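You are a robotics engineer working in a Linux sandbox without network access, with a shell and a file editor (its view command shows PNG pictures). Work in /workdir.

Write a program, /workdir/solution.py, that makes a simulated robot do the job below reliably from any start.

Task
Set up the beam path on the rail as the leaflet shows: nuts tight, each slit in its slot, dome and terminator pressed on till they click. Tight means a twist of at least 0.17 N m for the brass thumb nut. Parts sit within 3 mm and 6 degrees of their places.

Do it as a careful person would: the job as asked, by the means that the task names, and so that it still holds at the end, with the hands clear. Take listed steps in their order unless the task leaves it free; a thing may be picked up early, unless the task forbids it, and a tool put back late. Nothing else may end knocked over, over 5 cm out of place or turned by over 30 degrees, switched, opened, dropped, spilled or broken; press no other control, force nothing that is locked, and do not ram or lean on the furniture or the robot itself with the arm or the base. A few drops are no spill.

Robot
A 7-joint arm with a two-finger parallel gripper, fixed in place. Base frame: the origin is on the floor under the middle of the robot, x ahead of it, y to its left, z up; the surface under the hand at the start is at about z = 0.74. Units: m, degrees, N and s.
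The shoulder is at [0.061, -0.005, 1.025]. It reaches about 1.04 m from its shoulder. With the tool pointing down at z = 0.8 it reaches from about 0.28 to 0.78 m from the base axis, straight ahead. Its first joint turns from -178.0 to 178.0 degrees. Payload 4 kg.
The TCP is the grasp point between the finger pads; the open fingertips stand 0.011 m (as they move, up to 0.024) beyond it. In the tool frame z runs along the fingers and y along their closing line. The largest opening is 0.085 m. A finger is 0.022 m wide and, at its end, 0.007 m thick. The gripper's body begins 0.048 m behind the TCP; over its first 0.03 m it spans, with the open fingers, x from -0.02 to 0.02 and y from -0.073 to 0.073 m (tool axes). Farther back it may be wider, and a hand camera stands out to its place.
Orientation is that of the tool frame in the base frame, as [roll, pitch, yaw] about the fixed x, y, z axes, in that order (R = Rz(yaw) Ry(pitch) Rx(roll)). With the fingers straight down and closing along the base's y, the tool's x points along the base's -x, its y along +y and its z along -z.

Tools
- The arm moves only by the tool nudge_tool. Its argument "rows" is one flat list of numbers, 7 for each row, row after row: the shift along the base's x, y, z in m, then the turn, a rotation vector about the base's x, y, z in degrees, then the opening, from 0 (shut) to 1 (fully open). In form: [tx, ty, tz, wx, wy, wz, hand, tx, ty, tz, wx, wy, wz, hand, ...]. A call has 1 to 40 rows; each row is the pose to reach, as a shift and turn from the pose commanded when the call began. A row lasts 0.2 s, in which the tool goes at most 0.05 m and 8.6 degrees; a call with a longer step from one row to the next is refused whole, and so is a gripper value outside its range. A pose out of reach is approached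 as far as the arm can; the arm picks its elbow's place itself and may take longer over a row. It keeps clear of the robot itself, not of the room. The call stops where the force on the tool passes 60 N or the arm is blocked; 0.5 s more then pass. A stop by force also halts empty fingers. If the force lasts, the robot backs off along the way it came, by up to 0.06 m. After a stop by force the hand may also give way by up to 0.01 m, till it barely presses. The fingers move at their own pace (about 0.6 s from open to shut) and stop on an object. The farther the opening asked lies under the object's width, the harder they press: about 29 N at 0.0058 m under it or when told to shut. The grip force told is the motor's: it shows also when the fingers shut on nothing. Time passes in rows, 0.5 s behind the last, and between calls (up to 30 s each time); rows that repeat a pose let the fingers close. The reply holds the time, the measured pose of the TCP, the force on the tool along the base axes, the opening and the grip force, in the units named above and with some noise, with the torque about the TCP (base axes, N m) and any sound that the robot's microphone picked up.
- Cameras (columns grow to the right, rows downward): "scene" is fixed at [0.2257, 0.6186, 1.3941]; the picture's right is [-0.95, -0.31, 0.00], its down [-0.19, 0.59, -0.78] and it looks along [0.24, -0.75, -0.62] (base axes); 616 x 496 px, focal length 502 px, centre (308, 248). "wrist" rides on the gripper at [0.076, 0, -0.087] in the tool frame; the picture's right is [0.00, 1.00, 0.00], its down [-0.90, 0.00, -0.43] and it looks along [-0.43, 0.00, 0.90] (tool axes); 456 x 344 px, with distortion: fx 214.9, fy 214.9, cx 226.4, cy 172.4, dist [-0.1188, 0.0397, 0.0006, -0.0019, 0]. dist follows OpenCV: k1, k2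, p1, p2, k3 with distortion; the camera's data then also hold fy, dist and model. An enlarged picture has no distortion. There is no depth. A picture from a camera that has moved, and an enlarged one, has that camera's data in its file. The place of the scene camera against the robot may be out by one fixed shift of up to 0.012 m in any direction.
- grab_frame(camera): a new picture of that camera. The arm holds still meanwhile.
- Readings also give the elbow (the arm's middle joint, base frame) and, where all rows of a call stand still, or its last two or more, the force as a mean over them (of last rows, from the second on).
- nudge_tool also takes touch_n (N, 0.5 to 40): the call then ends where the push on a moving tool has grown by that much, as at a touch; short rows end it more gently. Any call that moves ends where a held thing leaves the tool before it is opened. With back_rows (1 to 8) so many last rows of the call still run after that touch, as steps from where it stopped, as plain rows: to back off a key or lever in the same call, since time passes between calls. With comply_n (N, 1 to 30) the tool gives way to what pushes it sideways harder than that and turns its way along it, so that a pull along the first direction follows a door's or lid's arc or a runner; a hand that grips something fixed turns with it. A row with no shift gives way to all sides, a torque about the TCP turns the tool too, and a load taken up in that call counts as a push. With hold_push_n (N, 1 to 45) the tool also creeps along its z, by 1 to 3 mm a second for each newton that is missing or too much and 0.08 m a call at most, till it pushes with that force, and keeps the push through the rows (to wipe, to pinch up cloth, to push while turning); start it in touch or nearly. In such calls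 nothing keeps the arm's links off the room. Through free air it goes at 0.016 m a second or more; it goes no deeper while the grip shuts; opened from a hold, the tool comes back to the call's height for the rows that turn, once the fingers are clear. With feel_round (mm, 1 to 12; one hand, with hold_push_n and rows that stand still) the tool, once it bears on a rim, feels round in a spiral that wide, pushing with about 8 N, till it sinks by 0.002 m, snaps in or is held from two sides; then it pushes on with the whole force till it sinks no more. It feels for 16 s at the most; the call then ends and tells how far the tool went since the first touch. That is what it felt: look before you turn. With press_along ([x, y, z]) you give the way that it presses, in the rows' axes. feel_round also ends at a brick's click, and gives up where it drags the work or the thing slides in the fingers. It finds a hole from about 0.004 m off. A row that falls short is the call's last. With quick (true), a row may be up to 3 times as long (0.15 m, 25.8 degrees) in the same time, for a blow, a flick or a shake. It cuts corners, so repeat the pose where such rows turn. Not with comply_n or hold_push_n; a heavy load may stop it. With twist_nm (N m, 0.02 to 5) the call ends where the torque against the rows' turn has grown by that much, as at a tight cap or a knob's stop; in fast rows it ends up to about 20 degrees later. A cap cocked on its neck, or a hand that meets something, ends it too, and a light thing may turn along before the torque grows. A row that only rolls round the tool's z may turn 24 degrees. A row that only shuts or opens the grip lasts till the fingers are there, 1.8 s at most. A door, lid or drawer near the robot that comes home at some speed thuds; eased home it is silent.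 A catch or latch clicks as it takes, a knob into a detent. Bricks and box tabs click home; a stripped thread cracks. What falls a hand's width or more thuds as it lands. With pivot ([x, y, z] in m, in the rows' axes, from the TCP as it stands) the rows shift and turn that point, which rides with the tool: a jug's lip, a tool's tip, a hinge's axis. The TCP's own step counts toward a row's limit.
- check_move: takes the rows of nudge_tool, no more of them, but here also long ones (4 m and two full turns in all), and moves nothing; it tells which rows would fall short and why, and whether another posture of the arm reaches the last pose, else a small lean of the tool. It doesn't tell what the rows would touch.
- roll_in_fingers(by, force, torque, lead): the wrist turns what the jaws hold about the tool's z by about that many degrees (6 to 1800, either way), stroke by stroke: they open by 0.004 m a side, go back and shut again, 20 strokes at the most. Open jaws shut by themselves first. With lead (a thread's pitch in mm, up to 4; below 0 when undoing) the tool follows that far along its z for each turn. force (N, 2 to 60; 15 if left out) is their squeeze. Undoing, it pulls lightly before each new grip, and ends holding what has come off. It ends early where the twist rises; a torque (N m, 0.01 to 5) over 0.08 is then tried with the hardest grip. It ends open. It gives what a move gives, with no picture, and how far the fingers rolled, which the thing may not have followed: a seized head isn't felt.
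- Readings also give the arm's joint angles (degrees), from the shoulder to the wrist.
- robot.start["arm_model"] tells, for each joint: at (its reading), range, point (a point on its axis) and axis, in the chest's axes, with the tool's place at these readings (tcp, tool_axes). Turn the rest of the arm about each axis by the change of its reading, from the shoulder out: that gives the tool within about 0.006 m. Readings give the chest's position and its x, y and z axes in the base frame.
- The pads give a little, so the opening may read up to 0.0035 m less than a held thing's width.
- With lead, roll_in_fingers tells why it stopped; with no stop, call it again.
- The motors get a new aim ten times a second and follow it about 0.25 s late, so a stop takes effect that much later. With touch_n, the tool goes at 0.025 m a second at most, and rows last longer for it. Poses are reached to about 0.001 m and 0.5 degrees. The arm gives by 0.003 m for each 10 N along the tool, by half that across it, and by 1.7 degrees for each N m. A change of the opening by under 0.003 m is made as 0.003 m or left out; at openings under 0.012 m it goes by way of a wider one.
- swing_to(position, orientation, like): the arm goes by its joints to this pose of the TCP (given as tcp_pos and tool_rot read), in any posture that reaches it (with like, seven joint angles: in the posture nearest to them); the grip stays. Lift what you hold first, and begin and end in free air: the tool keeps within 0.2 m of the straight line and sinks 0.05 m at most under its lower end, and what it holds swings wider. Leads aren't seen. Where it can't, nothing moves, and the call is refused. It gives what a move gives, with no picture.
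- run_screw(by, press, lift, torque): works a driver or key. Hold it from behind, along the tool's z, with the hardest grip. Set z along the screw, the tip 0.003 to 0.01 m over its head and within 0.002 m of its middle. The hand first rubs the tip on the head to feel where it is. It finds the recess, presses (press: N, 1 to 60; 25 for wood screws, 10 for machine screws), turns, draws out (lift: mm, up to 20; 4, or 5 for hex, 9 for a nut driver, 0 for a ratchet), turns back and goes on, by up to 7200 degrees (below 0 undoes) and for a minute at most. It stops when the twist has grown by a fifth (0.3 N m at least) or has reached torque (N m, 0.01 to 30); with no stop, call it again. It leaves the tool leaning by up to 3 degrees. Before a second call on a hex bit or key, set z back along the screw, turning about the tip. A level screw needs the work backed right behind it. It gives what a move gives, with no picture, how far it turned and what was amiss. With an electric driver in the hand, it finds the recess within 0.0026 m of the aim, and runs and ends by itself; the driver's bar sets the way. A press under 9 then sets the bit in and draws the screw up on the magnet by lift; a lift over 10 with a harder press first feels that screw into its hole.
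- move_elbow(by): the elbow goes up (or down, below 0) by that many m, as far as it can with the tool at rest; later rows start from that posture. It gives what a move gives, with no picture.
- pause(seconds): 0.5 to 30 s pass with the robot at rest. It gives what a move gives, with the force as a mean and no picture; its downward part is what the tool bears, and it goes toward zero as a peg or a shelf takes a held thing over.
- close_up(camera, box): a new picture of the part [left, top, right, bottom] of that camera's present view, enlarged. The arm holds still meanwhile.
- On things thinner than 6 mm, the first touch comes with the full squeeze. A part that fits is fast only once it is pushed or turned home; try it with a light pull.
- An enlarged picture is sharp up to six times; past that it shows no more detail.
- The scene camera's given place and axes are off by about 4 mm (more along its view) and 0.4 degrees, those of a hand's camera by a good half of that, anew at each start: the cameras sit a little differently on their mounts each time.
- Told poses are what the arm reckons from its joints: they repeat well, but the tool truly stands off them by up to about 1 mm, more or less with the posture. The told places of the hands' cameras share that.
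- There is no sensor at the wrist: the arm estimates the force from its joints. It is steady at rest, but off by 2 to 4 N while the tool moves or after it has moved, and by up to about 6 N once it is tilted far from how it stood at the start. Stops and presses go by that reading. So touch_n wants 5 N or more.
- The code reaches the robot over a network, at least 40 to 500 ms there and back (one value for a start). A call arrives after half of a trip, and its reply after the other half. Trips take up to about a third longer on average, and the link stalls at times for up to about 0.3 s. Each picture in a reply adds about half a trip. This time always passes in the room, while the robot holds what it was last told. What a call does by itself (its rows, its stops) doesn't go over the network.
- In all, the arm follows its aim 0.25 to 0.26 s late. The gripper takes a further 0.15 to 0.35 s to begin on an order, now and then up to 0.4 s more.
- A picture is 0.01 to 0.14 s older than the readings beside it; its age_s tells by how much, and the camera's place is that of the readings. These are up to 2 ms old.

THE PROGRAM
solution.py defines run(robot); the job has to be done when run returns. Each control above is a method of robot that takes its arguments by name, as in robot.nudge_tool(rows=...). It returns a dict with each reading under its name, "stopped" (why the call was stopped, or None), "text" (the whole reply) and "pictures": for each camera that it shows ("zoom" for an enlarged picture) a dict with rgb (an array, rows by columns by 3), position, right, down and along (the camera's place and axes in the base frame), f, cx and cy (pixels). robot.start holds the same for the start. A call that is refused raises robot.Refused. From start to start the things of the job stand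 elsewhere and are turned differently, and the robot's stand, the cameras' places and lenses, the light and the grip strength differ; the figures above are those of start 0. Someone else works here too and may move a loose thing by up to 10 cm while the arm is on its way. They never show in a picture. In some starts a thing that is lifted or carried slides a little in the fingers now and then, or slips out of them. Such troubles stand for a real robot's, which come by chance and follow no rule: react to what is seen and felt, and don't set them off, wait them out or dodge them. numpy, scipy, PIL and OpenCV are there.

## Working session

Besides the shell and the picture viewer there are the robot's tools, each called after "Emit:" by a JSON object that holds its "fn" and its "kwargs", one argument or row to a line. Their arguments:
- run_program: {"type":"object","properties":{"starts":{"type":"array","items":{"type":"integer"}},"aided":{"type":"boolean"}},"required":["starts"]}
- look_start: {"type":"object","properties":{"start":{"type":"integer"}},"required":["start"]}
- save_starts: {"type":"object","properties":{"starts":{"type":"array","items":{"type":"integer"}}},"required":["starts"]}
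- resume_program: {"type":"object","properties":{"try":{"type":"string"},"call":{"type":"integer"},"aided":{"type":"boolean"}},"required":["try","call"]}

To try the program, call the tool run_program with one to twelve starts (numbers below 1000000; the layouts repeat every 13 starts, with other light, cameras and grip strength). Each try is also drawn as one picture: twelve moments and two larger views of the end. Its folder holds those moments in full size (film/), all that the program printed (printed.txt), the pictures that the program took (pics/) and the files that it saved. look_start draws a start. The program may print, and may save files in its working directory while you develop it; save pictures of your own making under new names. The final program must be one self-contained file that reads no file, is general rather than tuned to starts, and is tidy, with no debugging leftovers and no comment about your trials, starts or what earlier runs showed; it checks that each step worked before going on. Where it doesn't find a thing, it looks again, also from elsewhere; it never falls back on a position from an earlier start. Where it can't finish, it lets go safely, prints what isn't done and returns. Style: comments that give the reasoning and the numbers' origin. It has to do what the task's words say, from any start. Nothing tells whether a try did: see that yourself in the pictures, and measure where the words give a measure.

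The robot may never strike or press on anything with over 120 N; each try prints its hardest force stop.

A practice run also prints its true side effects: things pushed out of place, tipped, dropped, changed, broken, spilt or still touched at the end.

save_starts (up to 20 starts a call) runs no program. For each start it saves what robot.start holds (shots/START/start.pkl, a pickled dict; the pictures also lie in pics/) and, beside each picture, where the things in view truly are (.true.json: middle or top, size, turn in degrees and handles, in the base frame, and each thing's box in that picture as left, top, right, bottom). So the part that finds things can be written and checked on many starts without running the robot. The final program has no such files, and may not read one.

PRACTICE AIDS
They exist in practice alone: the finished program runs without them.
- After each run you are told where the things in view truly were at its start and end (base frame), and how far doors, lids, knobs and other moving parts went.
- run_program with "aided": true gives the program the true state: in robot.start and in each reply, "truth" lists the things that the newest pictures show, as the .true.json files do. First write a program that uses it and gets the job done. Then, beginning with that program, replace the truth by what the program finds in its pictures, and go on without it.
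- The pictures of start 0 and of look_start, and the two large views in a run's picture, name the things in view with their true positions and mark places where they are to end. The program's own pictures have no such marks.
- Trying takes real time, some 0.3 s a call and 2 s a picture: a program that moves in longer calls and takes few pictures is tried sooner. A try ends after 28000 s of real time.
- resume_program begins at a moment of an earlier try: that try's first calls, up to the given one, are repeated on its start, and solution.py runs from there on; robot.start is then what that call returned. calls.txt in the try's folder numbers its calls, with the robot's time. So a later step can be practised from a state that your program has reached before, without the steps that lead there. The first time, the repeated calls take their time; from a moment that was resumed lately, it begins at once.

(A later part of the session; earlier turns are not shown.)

```bash
cd /workdir && wc -l dev/src/*.py && cat dev/src/e_arm.py
```

```text
   342 dev/src/a_geom.py
   141 dev/src/b_models.py
   360 dev/src/c_view.py
   407 dev/src/d_find.py
   317 dev/src/e_arm.py
   362 dev/src/f_world.py
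   235 dev/src/g_plan.py
   511 dev/src/h_job.py
  2675 total

# ------------------------------------------------------------------ the arm

# Lengths from robot.start["arm_model"]; the joints' ranges are j4 <= 145, |j6| <= 117, |j7| <= 175.
SHOULDER, UPPER_ARM, FOREARM, WRIST_TO_TCP = np.array([0.06, 0.0, 1.025]), 0.4208, 0.3143, 0.3095
DOWN = np.diag([-1.0, 1.0, -1.0])
WIDE_OPEN = 85.0


class Trouble(Exception):
    """A step went wrong in a way that a fresh look and another try may mend."""


class Stuck(Exception):
    """The job can't be carried on."""


class Refusal(Trouble):
    """The robot turned a call down, and nothing moved."""


class Slipped(Trouble):
    def __init__(self, load):
        super().__init__(f"the {load.name} part slipped out of the fingers")
        self.load = load


def posture(tool):
    """Joint angles for tool poses with the elbow straight over the line from shoulder to wrist, and that line."""
    x, z = tool[..., :3, 0], tool[..., :3, 2]
    wrist = tool[..., :3, 3] - WRIST_TO_TCP * z - SHOULDER
    span = np.linalg.norm(wrist, axis=-1)

    def corner(a, b, opposite):
        return np.arccos(np.clip((a * a + b * b - opposite * opposite) / (2 * a * b), -1, 1))

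    def dot(a, b):
        return np.sum(a * b, -1)

    j2 = np.arccos(wrist[..., 2] / span) - corner(UPPER_ARM, span, FOREARM)
    j4 = np.pi - corner(UPPER_ARM, FOREARM, span)
    out = unit(wrist * [1, 1, 0])
    side = np.cross(UP, out)
    forearm = out * np.sin(j2 + j4)[..., None] + UP * np.cos(j2 + j4)[..., None]
    under = dot(z, np.cross(side, forearm))
    bend = np.where(1.2 * under < -np.abs(dot(z, side)), -1.0, 1.0)         # bent backwards only within 50 degrees of straight up
    x_at_zero = np.cross(z, unit(np.cross(forearm, z))) * bend[..., None]
    joints = [np.arctan2(out[..., 1], out[..., 0]), j2, 0 * j2, j4, np.arctan2(-bend * dot(z, side), bend * under),
              bend * np.arccos(np.clip(dot(forearm, z), -1, 1)), np.arctan2(dot(np.cross(x, x_at_zero), z), dot(x, x_at_zero))]
    return np.degrees(np.stack(joints, -1)), wrist


def wrist_roll(joints):
    """The last joint's angle; where the wrist is nearly straight, joint 5 turns about the same axis."""
    return wrapped(joints[..., 6] + joints[..., 4] * np.clip((40 - np.abs(joints[..., 5])) / 20, 0, 1))


def strain(tool, most_roll=150):
    """A cost for tool poses: 0 where the arm is at ease, rising near its limits, infinite past them."""
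    joints, wrist = posture(tool)
    span, out, bend = np.linalg.norm(wrist, axis=-1), np.hypot(wrist[..., 0], wrist[..., 1]), joints[..., 5]
    cost = np.clip((28 - bend) / 20, 0, 1.25) ** 2         # with the wrist straight, small moves swing the whole arm
    for value, easy, limit in ((span, 0.69, 0.727), (span, 0.31, 0.262), (out, 0.23, 0.16), (np.abs(bend), 100, 114),
                               (np.abs(wrist_roll(joints)), 90, most_roll)):
        excess = np.maximum((value - easy) / (limit - easy), 0)
        cost = cost + np.where(excess > 1, np.inf, 2 * excess ** 2)
    return cost


def keeps_posture(poses):
    """Whether the arm can pass through some poses as posture() reckons. The last joint must not wrap round, and a wrist
    that gets nearly straight has to bend again in about the same plane, or the arm flips it over."""
    joints = posture(poses)[0]
    bend = np.minimum(np.abs(joints[:, 5]) / 20, 1)
    swivel = (joints[:, 4] * bend)[np.r_[True, bend[1:-1] == 1, True]]
    return np.abs(np.diff(swivel)).max() < 55 and np.abs(np.diff(wrist_roll(joints))).max() < 150


def leaning(lean, yaw):
    """The tool's axes: pointing down, turned by yaw (degrees), then leaned by a rotation vector (radians)."""
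    return Rotation.from_rotvec(lean).as_matrix() @ turn(UP, yaw) @ DOWN


def lookout(azimuth):
    """A tool pose high over the bench. Leaning out by 36 degrees, the picture runs from the robot's foot to the leaflet's top."""
    place = apply(flat_pose(*SHOULDER[:2], 0, np.clip(azimuth, -60, 60)), (0.44, 0, 1.22))
    return pose(place, turn(UP, azimuth) @ leaning((0, -np.radians(36), 0), 180))


def leg(start, goal, step, degrees, long_way=False, eased=True):
    """Tool poses along a straight line, at most a step (m) and some degrees apart. Lean and yaw change
    evenly, so that the hand never tips farther than at the ends; long_way takes the yaw the other way round."""
    leans = [rotation_between(-UP, T[:3, 2]) for T in (start, goal)]
    yaws = [heading((lean.T @ T[:3, :3] @ DOWN)[:, 0]) for lean, T in zip(leans, (start, goal))]
    leans = Rotation.from_matrix(leans).as_rotvec()
    spin = wrapped(yaws[1] - yaws[0])
    spin -= math.copysign(360, spin) * long_way
    way, tip = goal[:3, 3] - start[:3, 3], leans[1] - leans[0]
    count = max(np.linalg.norm(way) / step, (abs(spin) + np.degrees(np.linalg.norm(tip))) / degrees)
    s = np.linspace(0, 1, math.ceil(count * (1.5 if eased else 1) + 1e-6) + 1)[1:]
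    return [pose(start[:3, 3] + k * way, leaning(leans[0] + k * tip, yaws[0] + k * spin))
            for k in (s * s * (3 - 2 * s) if eased else s)]


class Arm:
    """The robot's controls, in terms of tool poses and openings in mm."""

    def __init__(self, robot):
        self.robot, self.asked = robot, WIDE_OPEN
        self.held, self.grip = None, 0.0            # the thing in the fingers, posed in the tool frame, and its width
        self.heard = ""                             # the sounds since this was last cleared
        self.headroom = 0.085                       # things may have been moved unseen, and the tallest is 78 mm
        self.cramped = False                        # whether a move fell short since the posture was last set
        self._read(robot.start)
        self.aim = self.tool                        # the pose last asked for, from which rows count

    def _read(self, reply):
        self.tool = pose(reply["tcp_pos"], Rotation.from_euler("xyz", reply["tool_rot"], degrees=True).as_matrix())
        self.opening, self.joints = reply["grip_width"] / MM, np.array(reply["joint angles"])
        self.elbow, self.force, self.stopped = np.array(reply["elbow"]), np.array(reply["force"]), reply.get("stopped")
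        self.heard += str(reply.get("heard", ""))
        self.text = reply.get("text", "")  # dev

    def call(self, name, **arguments):
        try:
            reply = getattr(self.robot, name)(**arguments)
        except self.robot.Refused as refusal:
            raise Refusal(f"{name} was refused: {refusal}") from None
        if "tcp_pos" in reply:
            self._read(reply)
        if self.held and self.opening < self.grip - 4:
            load, self.held, self.aim = self.load, None, self.tool
            raise Slipped(load)
        return reply

    @property
    def hand(self):
        return hand_at(self.tool, self.opening)

    @property
    def load(self):
        """What the fingers hold, posed in the base frame."""
        return self.held.at(self.tool @ self.held.T)

    def follow(self, poses, openings=None, **options):
        """A row for each pose. Tells whether a stop ended the move early."""
        steps = list(zip(poses, openings or itertools.repeat(self.asked)))
        while steps:
            rows, start = [], self.aim
            while steps and len(rows) < 40 and not (rows and np.linalg.norm(rows[-1][3:6]) > 155):
                end, self.asked = steps.pop(0)
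                rows.append(np.r_[(end - start)[:3, 3], Rotation.from_matrix(end[:3, :3] @ start[:3, :3].T).as_rotvec(degrees=True),
                                  self.asked / WIDE_OPEN])
            self.call("nudge_tool", rows=np.round(rows, 5).ravel().tolist(), **options)
            if self.stopped or "hold_push_n" in options:
                self.aim = self.tool
                return bool(self.stopped)
            # Each move misses its aim anew by some 0.35 mm, so only a large or a lasting miss is worth heeding,
            # and only while no load bends the arm.
            share = 0 if np.abs(self.force).max() > 7 else 0.2 if apart(end, self.tool)[0] < 2 * MM else 1
            self.aim = end @ from_twist(share * to_twist(inverse(end) @ self.tool))
        return False

    def move(self, *legs):
        """Go through free air along lists of poses, with a halt at each corner that the lag would cut."""
        poses = [T for poses in legs for T in poses + poses[-1:]]
        if self.follow(poses[:-1]):
            self.headroom = min(self.headroom + 0.04, 0.2)
            raise Trouble(f"the arm was stopped on its way: {self.stopped}")
        distance, degrees = apart(self.tool, poses[-1])
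        if distance > 0.008 or degrees > 3:
            self.cramped = True
            raise Trouble("the arm fell short of its aim")

    def line(self, goal, step=0.025):
        self.move(leg(self.aim, goal, step, 6))

    def withdraw(self, way):
        """Leave a contact. Under load the arm stands off its aim, so this move makes no claim to arrive."""
        self.follow(leg(self.aim, shifted(self.aim, way), 0.015, 6))

    def feel(self, goal, newtons=8, step=1.5 * MM):
        """Creep towards a pose; tells whether a touch came first. The stop acts 0.25 s late and the arm
        gives 0.3 to 0.6 mm a newton, so rows of 1.5 mm add up to 6 N to the touch."""
        return self.follow(leg(self.aim, goal, step, 2, eased=False), touch_n=newtons)

    def feel_round(self):
        """From a touch on a rim, spiral till the held part finds its hole."""
        self.follow([self.aim] * 3, hold_push_n=10, feel_round=4, press_along=[0, 0, -1])

    def fingers(self, opening):
        self.asked = float(np.clip(opening, 0, WIDE_OPEN))
        self.follow([self.aim])

    def start_afresh(self):
        """Rise clear of everything, and swing into the posture that posture() reckons with, at any lookout that the arm finds a way to."""
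        self.withdraw(0.1 * UP)
        self.withdraw(0.48 * unit(self.tool[:3, 3] * [1, 1, 0]) + 1.15 * UP - self.tool[:3, 3])
        for goal in sorted(map(lookout, range(-60, 61, 15)), key=lambda goal: apart(goal, self.tool)[0]):
            with contextlib.suppress(Refusal):
                self.call("swing_to", position=goal[:3, 3].tolist(), like=posture(goal)[0].tolist(),
                          orientation=Rotation.from_matrix(goal[:3, :3]).as_euler("xyz", degrees=True).tolist())
                self.aim, self.cramped = self.tool, False
                if not self.stopped:
                    return
        raise Trouble("the arm found no way to its working posture")

    @property
    def flipped(self):
        """Whether the shoulder or the wrist is bent the other way round than posture() reckons; the joints' limits then lie elsewhere."""
        return abs(self.joints[2]) > 90 or abs(self.joints[4]) > (65 if self.joints[5] < -15 else 135)

    def raise_elbow(self):
        """Rows let the elbow wander aside, while strain() reckons with it on top."""
        sag = SHOULDER[2] + UPPER_ARM * math.cos(math.radians(posture(self.tool)[0][1])) - self.elbow[2]
        if sag > 0.015:
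            self.call("move_elbow", by=sag + 0.02)
            log("  elbow", sag, self.joints)  # dev

    def travel(self, goal, room, opening=None):
        """Go up, across and down to a pose; by way of a fresh start if there is no other, or if the arm flips over."""
        def go():
            routes = (route(self.aim, goal, max(self.opening, 0 if self.held else opening), self.held, room, self.headroom, margin)
                      for margin in (0.015, 0.007, 0.003))
            legs = [leg(start, end, 0.03 if self.held else 0.04, 7.5, long_way) for start, end, long_way in next(filter(None, routes), ())]
            if opening != self.asked and len(legs) > 1:     # the fingers change only once they are clear
                self.move(legs.pop(0))
            if legs:
                self.asked = opening
                self.move(*legs)
            return bool(legs)

        opening = self.asked if opening is None else opening
        if self.cramped or self.flipped or not go() or self.flipped:
            log("AFRESH", self.joints)  # dev
            self.start_afresh()
            if not go():
                raise Trouble("no free way leads to the next pose")
        self.raise_elbow()


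def route(start, goal, opening, held, room, headroom, margin):
    """Legs (start, end, long_way) of a short free way between two tool poses, or None.

    The way is sought over stops above both ends, and stops drawn in to where the arm is at ease. Legs count as
    free till the best way uses them, so that only a few have to be checked.
    """

    def bodies(tool):
        return [hand_at(tool, opening)] + ([held.at(tool @ held.T)] if held else [])

    def gap(tool):
        return min(room.gap(body, margin) for body in bodies(tool))

    def lowest(tool):
        return min(apply(body.T, body.shape.corners)[:, 2].min() for body in bodies(tool))

    @functools.cache
    def free(a, b):
        """Which way round the hand can turn on a leg, or None. Only straight up from an end may it pass closer than the margin."""
        least = min(gap(stops[a]), gap(stops[b]), margin + 1.5 * MM) - 1.5 * MM if across[a, b] < 0.004 and spin[a, b] < 2 else margin
        for long_way in (False, True):
            poses = np.array([stops[a]] + leg(stops[a], stops[b], 0.02, 10, long_way, eased=False))
            reached = np.isfinite(strain(poses, 168))
            if reached[reached.argmax() * (a == 0):].all() and keeps_posture(poses) and all(gap(T) >= least for T in poses[1:]):
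                return long_way
        return None

    stops, floor = [], TABLE + headroom * (np.linalg.norm((goal - start)[:2, 3]) > 0.06)
    for end in (start, goal):
        stops += [shifted(end, rise * UP) for rise in (0.02, 0.04, 0.06, 0.09, 0.12, 0.16, 0.21, 0.27, max(floor - lowest(end), 0.01))]
        stops += [shifted(end, rise * UP - inward * unit(end[:3, 3] * [1, 1, 0])) for rise in (0.07, 0.13) for inward in (0.05, -0.05)]
    for place in (start[:3, 3], goal[:3, 3], (start + goal)[:3, 3] / 2):
        out = unit(place * [1, 1, 0])
        stops += [pose(out * radius + (floor + rise) * UP, leaning((0, 0, 0), heading(out) + 180 + yaw))
                  for radius in (0.42, 0.6) for rise in (0.07, 0.15, 0.25) for yaw in (-60, 60)]
    stops = np.array([start, goal] + [T for T in stops if np.isfinite(strain(T, 168)) and gap(T) >= margin])
    way = stops[:, None, :3, 3] - stops[:, :3, 3]
    across, low = np.hypot(way[..., 0], way[..., 1]), np.maximum(floor - np.array([lowest(T) for T in stops]), 0)
    spin = np.degrees(np.arccos(np.clip((np.einsum("aij,bij->ab", stops[:, :3, :3], stops[:, :3, :3]) - 1) / 2, -1, 1)))
    # In seconds; going across under the headroom costs far more than rising to it.
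    cost = 0.8 + np.maximum(np.linalg.norm(way, axis=-1) / 0.13, spin / 25) + 3000 * across * np.maximum(low, low[:, None])
    for _ in range(150):
        total, before = dijkstra(cost, indices=0, return_predecessors=True)
        if np.isinf(total[1]):
            break
        path = [1]
        while path[0]:
            path.insert(0, before[path[0]])
        blocked = next((pair for pair in zip(path, path[1:]) if free(*pair) is None), None)
        if blocked is None:
            return [(stops[a], stops[b], free(a, b)) for a, b in zip(path, path[1:])]
        cost[blocked] = np.inf
    return None


class Room:
    """The table and the things on it, for clearance checks."""

    def __init__(self, things):
        self.things = list(things)
        self.points = [apply(thing.T, thing.shape.probes) for thing in self.things]
        self.centres = np.array([thing.centre for thing in self.things]).reshape(-1, 3)
        self.radii = np.array([thing.shape.radius for thing in self.things])

    def gap(self, body, most):
        """The least distance (m) between a body and the room, if that is under most."""
        probes = apply(body.T, body.shape.probes)
        low, high = probes.min(0), probes.max(0)
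        most = min(most, low[2] - TABLE)
        away = np.linalg.norm(self.centres - np.clip(self.centres, low, high), axis=1) - self.radii
        near = np.flatnonzero(away < max(most, 0))
        if len(near):
            most = body.shape.gap(body.local(np.vstack([self.points[k] for k in near])), most)
        for k in near[self.radii[near] > 0.04]:     # a corner can get between the samples of a wide face
            most = self.things[k].shape.gap(self.things[k].local(probes), most)
        return most
```

```bash
cd /workdir && cat dev/t49.py && cat dev/ed.py && cat dev/build.py && cat dev/full.py && ls runs | tail -40
```

```text
exec(open('/workdir/dev/off.py').read())
def job_at(run,state):
    class Rb:
        start=pickle.load(open(glob.glob(f'/workdir/runs/{run}*')[0]+'/calls.pkl','rb'))[2]
    return load_state(Rb,glob.glob(f'/workdir/runs/{run}*')[0]+f'/state{state:03d}.pkl')
def kept(run):
    f=open(glob.glob(f'/workdir/runs/{run}*')[0]+'/keep.pkl','rb');out=[]
    while True:
        try: out.append(pickle.load(f))
        except EOFError: return out
if __name__=='__main__':
    job=job_at('020_start57',481);b=job.bench;seat=job.seats[-1];b.loose=[]
    for k in kept('020_start57'):
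        if k['call'] in(488,500,536):
            for T in(k['start'],k['fitted']):
                held=Thing('terminator',SHAPES['terminator'],T);goals=job.seat_pose(seat)@symmetries('terminator');tools=goals@inverse(T)
                aw=awkwardness(tools[None],np.array([k['opening']]))[0];around=Surroundings(b,held)
                print(k['call'],[(i,round(aw[i],1),round(around.firm.gap(hand_at(tools[i],k['opening']),.005)/MM,1),round(around.firm.gap(hand_at(tools[i],k['opening']+6),.005)/MM,1)) for i in np.argsort(aw)[:7]].__repr__().replace('np.float64','').replace('np.int64',''))
def sub(f,a,b,n=1):
    f='/workdir/dev/src/'+f if '/' not in f else f
    s=open(f).read();assert s.count(a)>=1,(f,a);assert n==0 or s.count(a)==n,(f,a,s.count(a));open(f,'w').write(s.replace(a,b))
def between(f,a,b,new):
    """replace from the start of a up to (not including) b"""
    f='/workdir/dev/src/'+f if '/' not in f else f
    s=open(f).read();i=s.index(a);j=s.index(b,i+1) if b else len(s);open(f,'w').write(s[:i]+new+s[j:])
# usage: build.py final | build.py dev [extra.py ...]   -> /workdir/solution.py
import sys,glob,re
src=[open(f).read().strip('\n') for f in sorted(glob.glob('/workdir/dev/src/*.py'))]
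s='\n\n\n'.join(src)+'\n'
if sys.argv[1]=='final':
    s=''.join(l for l in s.splitlines(True) if not l.rstrip().endswith('# dev'))
else:
    s+='\n\n'+open('/workdir/dev/dev.py').read()+''.join('\n'+open(f).read() for f in sys.argv[2:])
compile(s,'solution.py','exec');open('/workdir/solution.py','w').write(s);print(len(s.splitlines()),'lines')
_run = run
def run(robot):
    import resource
    try: _run(Recorder(robot))
    except Exception:
        import traceback; log('CRASH', traceback.format_exc()); raise
    log('END', resource.getrusage(resource.RUSAGE_SELF).ru_maxrss // 1024, 'MB', round(_time.process_time()), 's cpu')
024_start8
024_start9
025_start10
026_start32
026_start33
026_start34
026_start69
027_start32
028_start32
029_start32
030_start69
031_start35
031_start36
031_start37
031_start38
032_start37
033_start50
033_start51
033_start58
033_start60
034_start46
034_start47
034_start48
034_start49
035_start61
035_start62
035_start63
035_start64
036_start65
036_start66
036_start67
036_start68
037_start70
037_start71
037_start72
037_start82
038_start73
038_start74
038_start75
038_start76
```

```bash
cd /workdir && cat dev/src/g_plan.py
```

```text
# ------------------------------------------------------------------ planning grasps

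def pinches(kind):
    """Where the pads can hold a part: the axis they close along, from where to where, a cost for a poor place,
    and the flat faces there as (from, to) along each of the two other axes, all in mm.
    The poor places only serve to get a part out of a corner."""
    if kind in WINDOWS:
        plate, cap = (8, 8) if kind == "orange" else (2, 4.5)
        ends = [(2, 0, 46, 2, [(-plate, plate, -14, 14)])] * (kind == "orange")     # a pad rides over the end of a thin plate
        return [(1, -15, 15, 0, [(1 - cap, cap - 1, 33, 45), (0.5 - plate, plate - 0.5, 1, 32)]),
                (0, -cap, cap, 0, [(-14, 14, 1 if kind == "orange" else 33, 45)])] + ends
    foot = (0, -13, 13, 6, [(-69, -35, 1, 7)])
    holder = [(1, -22, 22, 0, [(-14, 14, 20, 48)]), (1, -22, 22, 2, [(-46, 46, 20, 48)]), (2, 0, 48, 4, [(-12, 12, -21, 21)]), foot]
    return {"silver": holder, "teal": holder,
            "stage": [(0, -23.7, 23.7, 0, [(-2, 2, 19.5, 29)]), (1, -23.7, 23.7, 3, [(-2, 2, 19.5, 29)]),
                      (0, -8.8, 8.8, 4, [(40, 56, 10, 27)]), foot],
            "detector": [(1, -23, 23, 0, [(-14, 14, 30, 59)]), (0, -20.5, 25.8, 2, [(-14, 14, 30, 57)]), foot],
            "screen": [(0, -5, 5, 0, [(-4, 4, 26, 49)]), (2, 0, 50, 3, [(-4, 4, -4, 4)]), (0, -1.4, 1.4, 4, [(-55, -20, 34, 48)]),
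                       (0, -1.4, 1.4, 4, [(-61, -50, 34, 48)]), (0, -5, 5, 4, [(-4, 4, 1, 14)]), (1, -5, 5, 2, [(-4, 4, 18, 33)])],
            "nut": [(1, -12.4, 12.4, 0, [(-1, 1, 5.5, 15)]), (2, 0, 15, 2, [(-6, 6, -6, 6)])],
            "powder": [(1, -17.5, 17.5, 0, [(-1.5, 1.5, 0.5, 13.5)])],       # never by its face, which holds the powder
            "dome": [(1, -12.4, 12.4, 0, [(-1, 1, 0.5, 15.5)]), (2, 0, 24.4, 3, [(-3, 3, -3, 3)])],
            "terminator": [(1, -7.6, 7.6, 0, [(-1, 1, 7.5, 24)]), (2, 0, 25.8, 2, [(-3, 3, -3, 3)]),
                           (1, -3.9, 3.9, 3, [(-1, 1, 0.5, 6.5)])]}[kind]


@functools.cache
def grasps(kind):
    """Tool poses in a part's frame that hold it, with their widths (mm) and a cost for a poor hold."""
    tools, widths, costs, shape = [], [], [], SHAPES[kind]
    for axis, low, high, poor, faces in pinches(kind):
        closing, (first, second), width = np.eye(3)[axis], np.delete(np.eye(3), axis, 0), round(high - low, 1)
        face = np.array([u * first + v * second for u0, u1, v0, v1 in faces
                         for u in np.linspace(u0, u1, round(u1 - u0) + 1) for v in np.linspace(v0, v1, round(v1 - v0) + 1)])
        hand, body = hand_shape(round(width) + 6), np.vstack([shape.points, shape.skin])
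        for lean in [0] if shape.round and axis == 2 else range(-165, 181, 15):
            z = turn(closing, lean) @ -second
            x, along = np.cross(closing, z), face @ z
            for depth, aside in itertools.product((3, 4.5, 6, 7.5, 9, 11, 14, 18), (0, -4, 4, -7, 7, -10, 10, -13, 13)):
                tip = along.min() + depth
                middle = (face[along <= (tip if lean else np.inf)] @ x).mean() + aside
                held = face[(along <= tip) & (np.abs(face @ x - middle) <= 10.5)]
                # What keeps the part from swinging between the pads is how far the held patch spreads.
                spread = np.sqrt(held.var(0).sum()) if len(held) > 6 else 0
                tool = pose(((tip - fingertip(width)) * z + middle * x + (low + high) / 2 * closing) * MM, np.c_[x, closing, z])
                if spread > 1.5 and tip < along.max() + 9 and hand.gap(apply(inverse(tool), body), MM) >= MM:
                    for side in (0, 180) if len(symmetries(kind)) == 1 or axis == 2 else (0,):
                        tools.append(tool @ flat_pose(0, 0, 0, side))
                        widths.append(width)
                        # The camera sees little of a part that is pinched across a thin side.
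                        costs.append(poor + 6 / spread + 4 / max(tip - (held @ z).min(), 1) + (aside / 8) ** 2 * 0.5
                                     + min(abs(lean) / 45, 2) * 0.5 + (width < 12))
    return np.array(tools), np.array(widths), np.array(costs)


def awkwardness(tools, widths, short=0):
    """A cost for tool poses (grasps by copies) from the arm's strain and the hand's lean; infinite into the table even some mm
    short of them, where the arm could not draw back along the fingers and straight up, and where the wrist would nearly flip over."""
    lean = angle_between(tools[..., :3, 2], -UP)
    cost = np.where(lean < 66, (lean / 40) ** 2, np.inf)
    for width in np.unique(widths):
        rows, columns = np.nonzero(np.isfinite(cost) & (widths == width)[:, None])
        some = tools[rows, columns]
        lowest = (some[:, 2, :3] @ hand_shape(round(width)).corners.T).min(1, initial=np.inf) + some[:, 2, 3]
        ways_out = np.stack([some, backed(some, 0.06), shifted(some, 0.06 * UP)])
        joints = posture(ways_out)[0]
        steady = np.isfinite(strain(ways_out, 165)) & (np.abs(joints[..., 4]) < np.where(joints[..., 5] > 5, 90, 30))
        cost[rows, columns] += np.where(steady.all(0) & (lowest > TABLE + (0.6 - short) * MM), strain(some), np.inf)
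    return cost


class Surroundings:
    """Clearance costs: fingers may all but graze what is heavy, and keep farther from what is loose."""

    def __init__(self, bench, part, least=1.0, least_firm=0.6):
        self.firm = Room(t for t in bench.room(part).things if t not in bench.loose)
        self.loose = Room(t for t in bench.loose if t is not part)
        self.least, self.least_firm, self.failed = least, least_firm, bench.failed_grasps
        self.checked = {}                       # the same poses at a seat come up for each way that a part might be parked

    def sifted(self, tools, widths, costs):
        """The costs of tool poses (grasps by copies), made infinite where the fingertips alone have no room."""
        for width in np.unique(widths):
            rows, columns = np.nonzero(np.isfinite(costs) & (widths == width)[:, None])
            tips = [(x, side * (width / 2 + y), fingertip(width + 6)) for x in (-11, -4, 4, 11) for y in (3, 10) for side in (1, -1)]
            points = apply_each(tools[rows, columns], np.multiply(tips, MM)).reshape(-1, 3)
            for room, least in ((self.firm, self.least_firm), (self.loose, self.least)) if len(rows) else ():
                for thing in itertools.compress(room.things, np.linalg.norm(room.centres - points.mean(0), axis=1) < room.radii + 0.08):
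                    blocked = (thing.shape.gaps(thing.local(points), MM) < min(least, 0.6) * MM).reshape(len(rows), -1).any(1)
                    costs[rows[blocked], columns[blocked]] = np.inf
        return costs

    def cost(self, poses):
        """The cost of the hand's passing through some (tool pose, opening)."""
        key = tuple((tool.tobytes(), opening) for tool, opening in poses)
        if key not in self.checked:
            firm, loose = 2.0, 4.0
            for hand in itertools.starmap(hand_at, poses):
                if firm > self.least_firm and loose >= self.least:
                    firm = self.firm.gap(hand, firm * MM) / MM
                    loose = self.loose.gap(hand, loose * MM) / MM if firm > self.least_firm else loose
            self.checked[key] = (0.3 * (2 - firm) ** 2 + 0.15 * (4 - loose) ** 2
                                 if firm > self.least_firm and loose >= self.least else np.inf)
        return self.checked[key]

    def taking(self, tool, width):
        """The cost of coming in along the fingers to a grasp, and the opening to do it with."""
        shut = self.cost([(tool, width)])
        for spare, cost in ((12, 0), (6, 0.7)) if np.isfinite(shut) else ():
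            cost += self.cost([(backed(tool, back), width + spare) for back in (0, 0.012, 0.03, 0.055)])
            if np.isfinite(cost):
                again = sum(np.linalg.norm((T - tool)[:3, 3]) < 0.012 and abs(T[:3, 1] @ tool[:3, 1]) > 0.9 for T in self.failed)
                return max(cost, shut) + (0, 2, 8, np.inf)[min(again, 3)], width + spare
        return np.inf, None

    def putting(self, tool, width, shorts):
        """The cost of coming down to a pose and leaving it open, with the opening and how far short (m) to stop.
        Clearance counts more than in taking, as the part will lie in the fingers up to a millimetre off the plan."""
        for short, (spare, cost) in itertools.product(shorts, ((10, 0), (6, 0.3))):
            cost += 3 * self.cost([(shifted(tool, (short + rise) * MM * UP), width + wider)
                                   for rise, wider in ((0, 0), (0, spare), (15, spare), (40, spare))])
            if np.isfinite(cost):
                return cost + 0.2 * short, (width + spare, short * MM)
        return np.inf, None


Taking = collections.namedtuple("Taking", "cost grasp skew width opening")      # grasp: the tool in the part's frame
Putting = collections.namedtuple("Putting", "goal opening short")


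def cheapest(check, poses, rough, limit=np.inf):
    """(cost, index, details) of the best pose under a limit. The rough costs are lower bounds, so the
    slow check is only needed till no pose that is left can do better."""
    found = None
    for k in np.argsort(rough):
        if rough[k] >= limit:
            break
        cost, details = check(poses[k])
        if rough[k] + cost < limit:
            limit, found = rough[k] + cost, (rough[k] + cost, k, details)
    return found


def plan_putting(held, width, goals, around, shorts, goal_costs=0.0):
    """The cheapest of the goals for a part as it is held, or None. The part may be let go some mm
    short of its goal (shorts) where it then slides home by itself."""
    tools = goals @ inverse(held.T)
    put = cheapest(lambda tool: around.putting(tool, width, shorts), tools,
                   awkwardness(tools[None], np.array([width]), shorts[-1])[0] + goal_costs)
    return put and Putting(goals[put[1]], *put[2])


def plan_taking(thing, goals, around, shorts, goal_costs=0.0, straight=False, skew=0):
    """The cheapest grasp that is free both where the part lies and at one of the goals, or None.
    The hand may come in skewed by some degrees; the closing pads then turn the part square."""
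    (tools, widths, costs), skew = grasps(thing.name), flat_pose(0, 0, 0, skew)
    if straight:
        kept = (tools[:, 2, 2] < -0.999) & (np.abs(tools[:, :2, 3]).max(1) < 0.1 * MM)
        tools, widths, costs = tools[kept], widths[kept], costs[kept]
    copies = symmetries(thing.name)
    picks = (thing.T @ copies)[None] @ (tools @ skew)[:, None]
    pick_costs = around.sifted(picks, widths, awkwardness(picks, widths))
    kept = np.isfinite(pick_costs).any(1)
    tools, widths, costs, picks, pick_costs = (column[kept] for column in (tools, widths, costs, picks, pick_costs))
    if not kept.any():
        return None
    batches = np.array_split(np.arange(len(tools)), 1 + len(tools) // 32)       # all at once would take a gigabyte
    place_costs = np.vstack([awkwardness(goals[None] @ tools[batch, None], widths[batch], shorts[-1]) for batch in batches]) + goal_costs
    best, limit, bounds = None, np.inf, costs + pick_costs.min(1) + place_costs.min(1)
    for g in np.argsort(bounds):
        if bounds[g] >= limit:
            break
        take = cheapest(lambda tool: around.taking(tool, widths[g]), picks[g], pick_costs[g], limit - costs[g] - place_costs[g].min())
        put = take and cheapest(lambda tool: around.putting(tool, widths[g], shorts),
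                                goals @ tools[g], place_costs[g], limit - costs[g] - take[0])
        if put:
            best = Taking(costs[g] + put[0] + take[0], copies[take[1]] @ tools[g] @ skew, skew, widths[g], take[2])
            limit = best.cost - 0.15        # a gain smaller than this isn't worth the search
    return best


def plan_dragging(thing, bench):
    """Where the shut fingertips can press on a part that no grasp reaches, and the way to drag it on to bare bench; or None."""
    shape, around = thing.shape, Surroundings(bench, thing, -1.5)
    ways = np.array([turn(UP, angle) @ [length, 0, 0] for length in (0.04, 0.07, 0.1) for angle in range(0, 360, 15)])
    ends = (thing.centre + ways) * [1, 1, 0] + (TABLE + 0.005) * UP
    clear = np.min([bench.bareness(ends)] + [t.distance(ends) for t in bench.room(thing).things], 0)
    tops = apply(thing.T, shape.skin[shape.skin_normals @ thing.T[2, :3] > 0.7])
    tops = tops[::1 + len(tops) // 12]
    leans = [np.zeros(3)] + [turn(UP, angle) @ [0.3, 0, 0] for angle in range(0, 360, 90)]
    tools = np.array([backed(pose(top, leaning(lean, yaw)), fingertip(0) * MM)
                      for top in tops for lean in leans for yaw in range(0, 360, 20)])
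    rough = awkwardness(tools[None], np.zeros(1), 3)[0] + np.linalg.norm(tools[:, :2, 3] - thing.centre[:2], axis=1) / 0.01
    for k in np.argsort(0.2 * np.linalg.norm(ways, axis=1) - np.minimum(clear, 0.04)):
        path = np.linspace(0.1, 1, 10)[:, None] * ways[k] + 2 * MM * UP
        if clear[k] > 0.012 and clearance(shape, np.array([shifted(thing.T, step) for step in path]), around.firm.things).min() > -MM:
            best = cheapest(lambda tool: (around.cost([(backed(tool, 0.03), 0)] + [(shifted(tool, step), 0) for step in path[::3]]), None),
                            tools, rough)
            if best:
                return tools[best[1]], ways[k]
    return None


def level_roll(thing):
    """Turn a round part's frame about its axis till its y lies level, as the pads best close that way."""
    z = thing.T[:3, 2]
    if thing.shape.round and abs(z[2]) < 0.99:
        y = unit(np.cross(UP, z))
        thing.T = pose(thing.T[:3, 3], np.c_[np.cross(y, z), y, z])


def lying_on(thing, others):
    """The loose things that a straight lift of this one would carry along or throw over."""
    def overlap(other, rise):
        return -other.shape.gaps(other.local(apply(thing.T, thing.shape.probes) + rise * MM * UP), 0).min()

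    return [o for o in others if o is not thing and np.linalg.norm(o.centre - thing.centre) < o.shape.radius + thing.shape.radius
            and o.centre[2] > thing.centre[2] and max(overlap(o, rise) for rise in (3, 6, 10, 15, 20)) > overlap(o, 0) + 1.8 * MM]


def parked(thing, spot):
    """A part in each of the ways that it can rest on a spot, with the angle that would tip it. Last, with no such angle,
    come the way that it lies now and tilts from that which make it fall over."""
    corners, middle, lying = thing.shape.corners, mass_centre(thing.shape), thing.T[:3, :3]
    level, tilts, angles = unit(lying[:, np.abs(lying[2]).argmin()] * [1, 1, 0]), [lying], np.arange(2, 180, 2)
    for yaw in (0, 180) if thing.shape.round else (0, 90, 180, 270):
        turns = np.array([turn(turn(UP, yaw) @ level, angle) @ lying for angle in angles])
        top = np.argmax(np.diff(((middle - corners) @ turns[:, 2].T).max(0)) < 0)
        tilts += list(turns[top + 3::15][:2])       # 6 and 36 degrees past the tipping point
    for rest, tipping in rests(thing.name) + [(pose(-np.r_[(R @ middle)[:2], (corners @ R[2]).min()], R), 0) for R in tilts]:
        for yaw in range(0, 360, 360 if thing.shape.round and abs(rest[2, 2]) > 0.99 else 30 if tipping else 60):
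            part = thing.at(flat_pose(*spot, yaw) @ rest)
            level_roll(part)
            yield part, tipping
```

```bash
cd /workdir && sed -n 1,270p dev/src/h_job.py
```

```text
# ------------------------------------------------------------------ the job

CLICKING = ("dome", "terminator")
# A nut seats after 6.1 turns of 1 mm, and the pads then slip on it at about 0.3 N m. The torque that it is
# tested with lies over the 0.17 N m asked for, and under what a weak grip can still pass on.
NUT_WIDTH, NUT_PITCH, NUT_DEGREES, NUT_TORQUE = 24.8, 1.0, 2250, 0.2


class Seat:
    """Where a part belongs: a place (mm) on its host, how far above that it first can touch, and how far
    short of it the part may be let go."""

    def __init__(self, kind, host, place, entry, shorts=(0,)):
        self.kind, self.host, self.T = kind, host, pose(np.multiply(place, MM))
        self.entry, self.shorts = entry * MM, shorts
        self.part, self.fast = None, False      # fast: screwed tight, or clicked home

    def __str__(self):
        return f"the {self.kind} part on the {self.host}"


def seats():
    """The leaflet's steps 2 to 7, in its order."""
    slots = [("silver", x) for x in SLOTS] + [("teal", -x) for x in SLOTS[::-1]]
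    colours = "orange", "red", "yellow", "blue", "green", "white", "purple", "orange"
    return ([Seat(kind, "rail", (x, 0, 0), 16.6) for kind, x in STATIONS.items()]
            + [Seat("nut", kind, (0, STUD_Y, FOOT), 8.6) for kind in STATIONS]
            + [Seat(colour, host, (x, 0, 20.4), 27.6, (0, 3, 6, 10, 14)) for colour, (host, x) in zip(colours, slots)]
            + [Seat("powder", "stage", (0, 0, 24.6), 4.4, (0, 1.5)), Seat("dome", "rail", (LAMP_X, 0, 70.5), 15.5),
               Seat("screen", "stage", (0, SOCKET_Y, 10), 17, (0, 2, 5, 8)), Seat("terminator", "detector", (0, 0, 64.5), 5.5)])


class Job:
    def __init__(self, robot):
        self.arm = Arm(robot)
        self.bench, self.seats = Bench(self.arm), seats()
        self.eyes, self.rail_lost = self.bench.eyes, False
        self.dead_ends = []                     # parts posed as they could not go straight to their seats, or did not stay
        self.doubted = []                       # the places where a last look before a grasp did not bear a part out

    # -- seats

    def host(self, seat):
        """The mounted carrier that a seat lies in, if any. The studs belong to the rail."""
        return next((t for t in self.bench.mounted if t.name == seat.host and seat.kind != "nut"), None)

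    def seat_pose(self, seat):
        host = self.host(seat)
        return (host.T if host else self.bench.rail.T @ pose((STATIONS.get(seat.host, 0) * MM, 0, 0))) @ seat.T

    def nearest_pose(self, seat, T):
        """Of the poses in which a part may sit in a seat, the one nearest to T."""
        goal = self.seat_pose(seat)
        if SHAPES[seat.kind].round:
            return pose(goal[:3, 3], rotation_between(T[:3, 2], goal[:3, 2]) @ T[:3, :3])
        return min(goal @ symmetries(seat.kind), key=lambda other: apart(other, T)[1])

    def sits(self, seat, part, raised=0.0):
        """Whether a part is in its seat, or up to so far above it, within what the task allows."""
        goal = self.nearest_pose(seat, part.T)
        x, y, z = apply(part.T, part.shape.centre) - apply(goal, part.shape.centre)
        log("    sits?", seat.kind, mm([x, y, z]), apart(goal, part.T)[1]) if math.hypot(x, y) < 0.01 else None  # dev
        return part.name == seat.kind and math.hypot(x, y) < 2.6 * MM and abs(z) < 2.6 * MM + raised and apart(goal, part.T)[1] < 6

    def resting_in(self, seat):
        """The loose part that lies in a seat, or on it waiting to be fastened."""
        raised = seat.entry if seat.kind == "nut" else 2 * MM if seat.kind in CLICKING else 0
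        return next((t for t in self.bench.loose if t.name == seat.kind and self.sits(seat, t, raised)), None)

    # -- choosing

    def plan_for(self, seat, part, around):
        """How to take a part so that it can go into a seat at once, or None. A nut is turned by the wrist's own axis."""
        return plan_taking(part, self.seat_pose(seat) @ symmetries(seat.kind), around, seat.shorts, straight=seat.kind == "nut")

    def parking(self, thing):
        """Poses in which a part can be set down on bare bench, and the cost of taking it on from each to its seat."""
        seat = min((s for s in self.seats if s.kind == thing.name), key=lambda s: s.part is not None)
        around, copies, goals, costs = Surroundings(self.bench, thing), symmetries(thing.name), [], []
        tried = np.reshape([t.T @ copies for t in self.dead_ends if t.name == thing.name], (-1, len(copies), 4, 4))
        for spot in itertools.islice(self.bench.free_spots(thing.centre), 2):
            for part, tipping in parked(thing, spot):
                onward = tipping and self.plan_for(seat, part, around)
                same_face = np.sum((tried[..., 2, :3] @ part.T[2, :3]).max(1) > 0.96)
                same_turn = np.sum(np.sum(tried[..., :3, :3] * part.T[:3, :3], (2, 3)).max(1) > 1 + 2 * math.cos(math.radians(40)))
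                if onward:                  # a slit on its 4 mm edge may topple
                    cost = onward.cost + 6 * (tipping < 5 and not thing.shape.round) + 8 * max(same_face - 1, 0)
                else:                       # more grasps will follow: best it lies steadily, more upright, and in a new way
                    cost = 20 + 4 * (tipping < 20) + 4 * (not tipping) + 3 * (1 - part.T[2, 2]) + 4 * same_face + 20 * same_turn
                goals += list(part.T @ copies)
                costs += [cost] * len(copies)
        return {"goals": np.array(goals), "shorts": (0, 1.5, 4), "goal_costs": np.array(costs)}

    def choose(self, seat):
        """What to take next for a seat and how, and whether it can go there at once. What has fallen on the rail comes first."""
        bench = self.bench
        for thing in bench.loose:
            level_roll(thing)
        waiting = [self.resting_in(other) for other in self.seats]
        strays, own = [t for t in bench.loose if bench.on_rail(t) and t not in waiting], [t for t in bench.loose if t.name == seat.kind]
        choice = (strays and self.choose_among(seat, strays)) or (own != strays and self.choose_among(seat, own))
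        if not choice:
            bench.phantoms += bench.reconsider(own[0], SURE)
            any(self.drag(t) for t in bench.loose if t.name == seat.kind)
            raise Trouble(f"there is no way to take the {seat.kind} part")
        return choice

    def choose_among(self, seat, parts):
        """One of some parts that can go straight to a seat; else one to be set down for a better grasp, or a neighbour in the way."""
        bench = self.bench
        free = [t for t in parts if not lying_on(t, bench.loose)]
        plans = [(t, self.plan_for(seat, t, Surroundings(bench, t))) for t in free if t.name == seat.kind]
        plans = [(thing, plan, True) for thing, plan in plans if plan]
        if plans:
            return min(plans, key=lambda choice: choice[1].cost + 3 * (choice[0].likeness < SURE))
        gaps = {t: min(t.distance(apply(part.T, part.shape.probes)).min() for part in parts) for t in bench.loose if t not in parts}
        neighbours = sorted((t for t in gaps if gaps[t] < 0.025), key=lambda t: (bool(lying_on(t, bench.loose)), gaps[t]))
        parking = functools.cache(self.parking)
        # In a corner the hand may have to come in skewed or to graze its sides, and in a heap to nudge a neighbour aside.
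        for least, least_firm, skew in ((1, 0.6, 0), (1, 0.6, 12), (-1.5, 0.6, 0), (-4, 0.6, 0), (-4, 0.6, 12), (-4, 0.6, 22),
                                        (-4, -0.8, 0), (-4, -0.8, 12), (-4, -0.8, 32)):
            for thing in free + neighbours + [t for t in parts if t not in free]:
                around = Surroundings(bench, thing, least, least_firm)
                plans = [plan_taking(thing, around=around, skew=s, **parking(thing)) for s in {skew, -skew}]
                if any(plans):
                    self.dead_ends.append(thing.at(thing.T))
                    return thing, min(filter(None, plans), key=lambda plan: plan.cost), False
        return None

    # -- taking

    def grasp(self, thing, plan):
        """Look at a part once more from just above, and close the fingers on it."""
        arm, bench, before = self.arm, self.bench, thing.T
        log("take", thing.name, "cost", plan.cost, "lean in part", round(angle_between(plan.grasp[:3, 2], -UP)), "lean", round(angle_between((thing.T @ plan.grasp)[:3, 2], -UP)), "tip", mm(backed(plan.grasp, -fingertip(plan.width) * MM)[:3, 3]), plan.width, plan.opening)  # dev
        bench.failed_grasps.append(thing.T @ plan.grasp)        # till it has proved itself
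        arm.travel(backed(thing.T @ plan.grasp, 0.055), bench.room(), plan.opening)
        found_again = any(np.linalg.norm(thing.centre - place) < 2 * MM for place in self.doubted)
        if not bench.confirm(thing, [self.eyes.close(thing.centre, 3.2 * thing.shape.radius + 0.02)]) and not found_again:
            self.doubted.append(thing.centre)
            bench.forget(thing)
            raise Trouble(f"the {thing.name} part is not as it was")
        if np.linalg.norm(thing.centre - thing.at(before).centre) > 3 * MM or apart(before, thing.T)[1] > 7:
            bench.inspect(thing)
            raise Trouble(f"the {thing.name} part has shifted")
        grasp = thing.T @ plan.grasp
        bench.forget(thing)
        arm.line(backed(grasp, 0.045))
        touched = arm.feel(grasp, step=2 * MM)
        log("  at grasp: touched", touched, mm(arm.tool[:3, 3] - grasp[:3, 3]), apart(arm.tool, grasp)[1], "joints", arm.joints, "force", arm.force)  # dev
        if touched and apart(arm.tool, grasp)[0] > 2 * MM:
            self.back_out(plan.opening, f"the fingers met something on their way to the {thing.name} part")
        held = thing.at(plan.skew @ inverse(arm.tool) @ thing.T)
        arm.fingers(0)
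        log("  width", arm.opening, "of", plan.width, "force", arm.force)  # dev
        if not plan.width - 2.5 < arm.opening < plan.width + 1.5:
            bench.phantoms.append(thing)
            self.back_out(max(plan.opening, arm.opening + 6), f"the fingers did not close properly on the {thing.name} part")
        arm.held, arm.grip = held, arm.opening
        held.likeness = self.fit_held()
        bench.failed_grasps.pop()

    def drag(self, thing):
        """Draw a part out into the open under the fingertips, which grip it better than the bench does. Tells whether there was a way."""
        arm, plan = self.arm, plan_dragging(thing, self.bench)
        log("drag", thing.name, plan and (plan[0][:3, 3], angle_between(plan[0][:3, 2], -UP), plan[1]))  # dev
        if plan:
            tool, way = plan
            arm.travel(backed(tool, 0.03), self.bench.room(), 0)
            self.bench.forget(thing)
            if arm.feel(backed(tool, -0.008), 6):
                arm.follow(leg(arm.aim, shifted(arm.aim, way), 0.004, 2, eased=False), hold_push_n=8)
                log("  dragged", arm.tool[:3, 3], arm.force, arm.stopped)  # dev
            arm.withdraw(0.05 * UP)
        return bool(plan)

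    def back_out(self, opening, why):
        self.arm.held = None
        self.arm.fingers(opening)
        self.arm.withdraw(-0.055 * self.arm.aim[:3, 2])
        raise Trouble(why)

    def take(self, thing, plan):
        self.grasp(thing, plan)
        grasp = self.arm.aim
        if self.arm.feel(shifted(grasp, 0.022 * UP), 15, 3 * MM):       # the heaviest part weighs under 5 N
            self.bench.failed_grasps.append(grasp)
            self.bench.phantoms.append(thing)
            self.arm.feel(grasp)
            self.back_out(plan.opening, f"the {thing.name} part is caught")

    def fit_held(self):
        """Measure how the part lies in the fingers; gives the share of its edges that bear this out. The pads square
        it up, but it can slide and swing between them, which shows in the edges that lie level in the picture."""
        arm, stayed, slid = self.arm, self.arm.load, self.arm.load
        view = self.eyes.close(stayed.centre, 2.2 * stayed.shape.radius + 0.02)
        pads, others = backed(arm.tool, -0.016), neighbours_of(stayed, self.bench.things())
        fit([Tether(stayed, (1, 0.8, 1), (1, 1.5, 1.5), pads)], [view], (1.0, 0.6, 0.4), others, most=300)
        refit(Tether(slid, (2, 0.7, 2), (0.8, 5, 1.2), pads), [view], others, 300)
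        supports = {load: edge_support(load, [view], others, 0.4 * MM, view.T[:3, 1])[0] for load in (stayed, slid)}
        load = slid if supports[slid] > supports[stayed] + 0.07 else stayed        # one picture leaves some play along its rays
        log("  held", load.name, "support %.2f %.2f" % tuple(supports.values()), "SLID" * (load is slid), "change in tool", mm((load.centre - arm.load.centre) @ arm.tool[:3, :3]), Rotation.from_matrix(arm.tool[:3, :3].T @ load.T[:3, :3] @ arm.held.T[:3, :3].T).as_rotvec(degrees=True).round(1))  # dev
        snap("held %s %.2f" % (load.name, supports[load]), view, [load], others); keep("held", view, arm.tool, arm.held, load, others, arm.opening)  # dev
        arm.held.T = inverse(arm.tool) @ load.T
        return supports[load]

    # -- putting

    def over(self, goal, rise):
        """The tool pose that holds the part so far above a goal."""
        return shifted(goal @ inverse(self.arm.held.T), rise * UP)

    def release(self):
        """From here on the held part counts as lying where it is."""
        part, self.arm.held = self.arm.load, None
        part.likeness = SURE
        self.bench.loose.append(part)
        return part

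    def let_go(self, opening):
        part = self.release()
        self.arm.fingers(opening)
        self.arm.withdraw(0.05 * UP)
        return part

    def park(self, doubtful=False):
        """Set the held part down on bare bench. If its pose is in doubt, work that out anew."""
        arm, bench = self.arm, self.bench
        plan = plan_putting(arm.held, arm.grip, around=Surroundings(bench, arm.load), **self.parking(arm.load))
        if plan is None:                    # as it is held it rests in no known way, so it may topple
            lowest = min(apply(body.T, body.shape.corners)[:, 2].min() for body in (arm.load, arm.hand))
            way = next(bench.free_spots(arm.load.centre)) - np.r_[arm.load.centre[:2], lowest]
            plan = Putting(shifted(arm.load.T, way), arm.grip + 10, 0)
        arm.travel(self.over(plan.goal, 0.025), bench.room())
        arm.feel(self.over(plan.goal, plan.short or -2.5 * MM), 6, 1.2 * MM)
        log("  parked at", mm(arm.load.T[:3, 3] - plan.goal[:3, 3]), arm.force)  # dev
        part = self.let_go(plan.opening)
        part.T = plan.goal
        if doubtful or not bench.confirm(part, [self.eyes.close(part.centre, 3.2 * part.shape.radius + 0.02)]):
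            self.dead_ends.append(part.at(part.T))
            bench.inspect(part)

    def look_at_seat(self, seat, width):
        """Measure the held part and its seat afresh; gives the pose that the part is to take."""
        arm, bench, host = self.arm, self.bench, self.host(seat)
        if self.fit_held() < 0.55 * arm.held.likeness:
            raise Trouble(f"the {seat.kind} part has slid too far in the fingers")
        view = self.eyes.close((arm.load.T + shifted(self.seat_pose(seat), seat.entry * UP))[:3, 3] / 2, width)
        if not bench.refit_rail([view], [arm.load]):
            self.rail_lost = True
            raise Trouble("the rail is not where it was")
        if host:                            # a carrier has a millimetre of play on its stud and pin
            fit([Tether(host, (0.4, 0.4, 0.1), (0.1, 0.1, 0.4))], [view], (0.7, 0.45), bench.things() + [arm.load])
        snap("over", view, [arm.load, bench.rail] + bench.mounted)  # dev
        return self.nearest_pose(seat, arm.load.T)

    def insert(self, seat):
        """Bring the held part over its seat, line it up by pictures, and lower it till it is in.
        Gives the opening to leave it with."""
        arm, bench = self.arm, self.bench

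        def lowered():
            """A touch higher up than the part may be let go is a touch on the seat's rim. A nut only goes on the stud's tip."""
            touched = arm.feel(self.over(goal, plan.short or -0.007), 8, 1.2 * MM)
            if not touched and not plan.short:
                self.rail_lost = True
                raise Trouble(f"nothing was felt where the {seat.kind} part should have come to rest")
            log("  touched", touched, "off seat", mm((arm.load.T - goal)[:3, 3] @ bench.rail.T[:3, :3]), "force", arm.force, arm.heard)  # dev
            highest = 0.0105 if seat.kind == "nut" else max(plan.short + 0.004, seat.shorts[-1] * MM)
```

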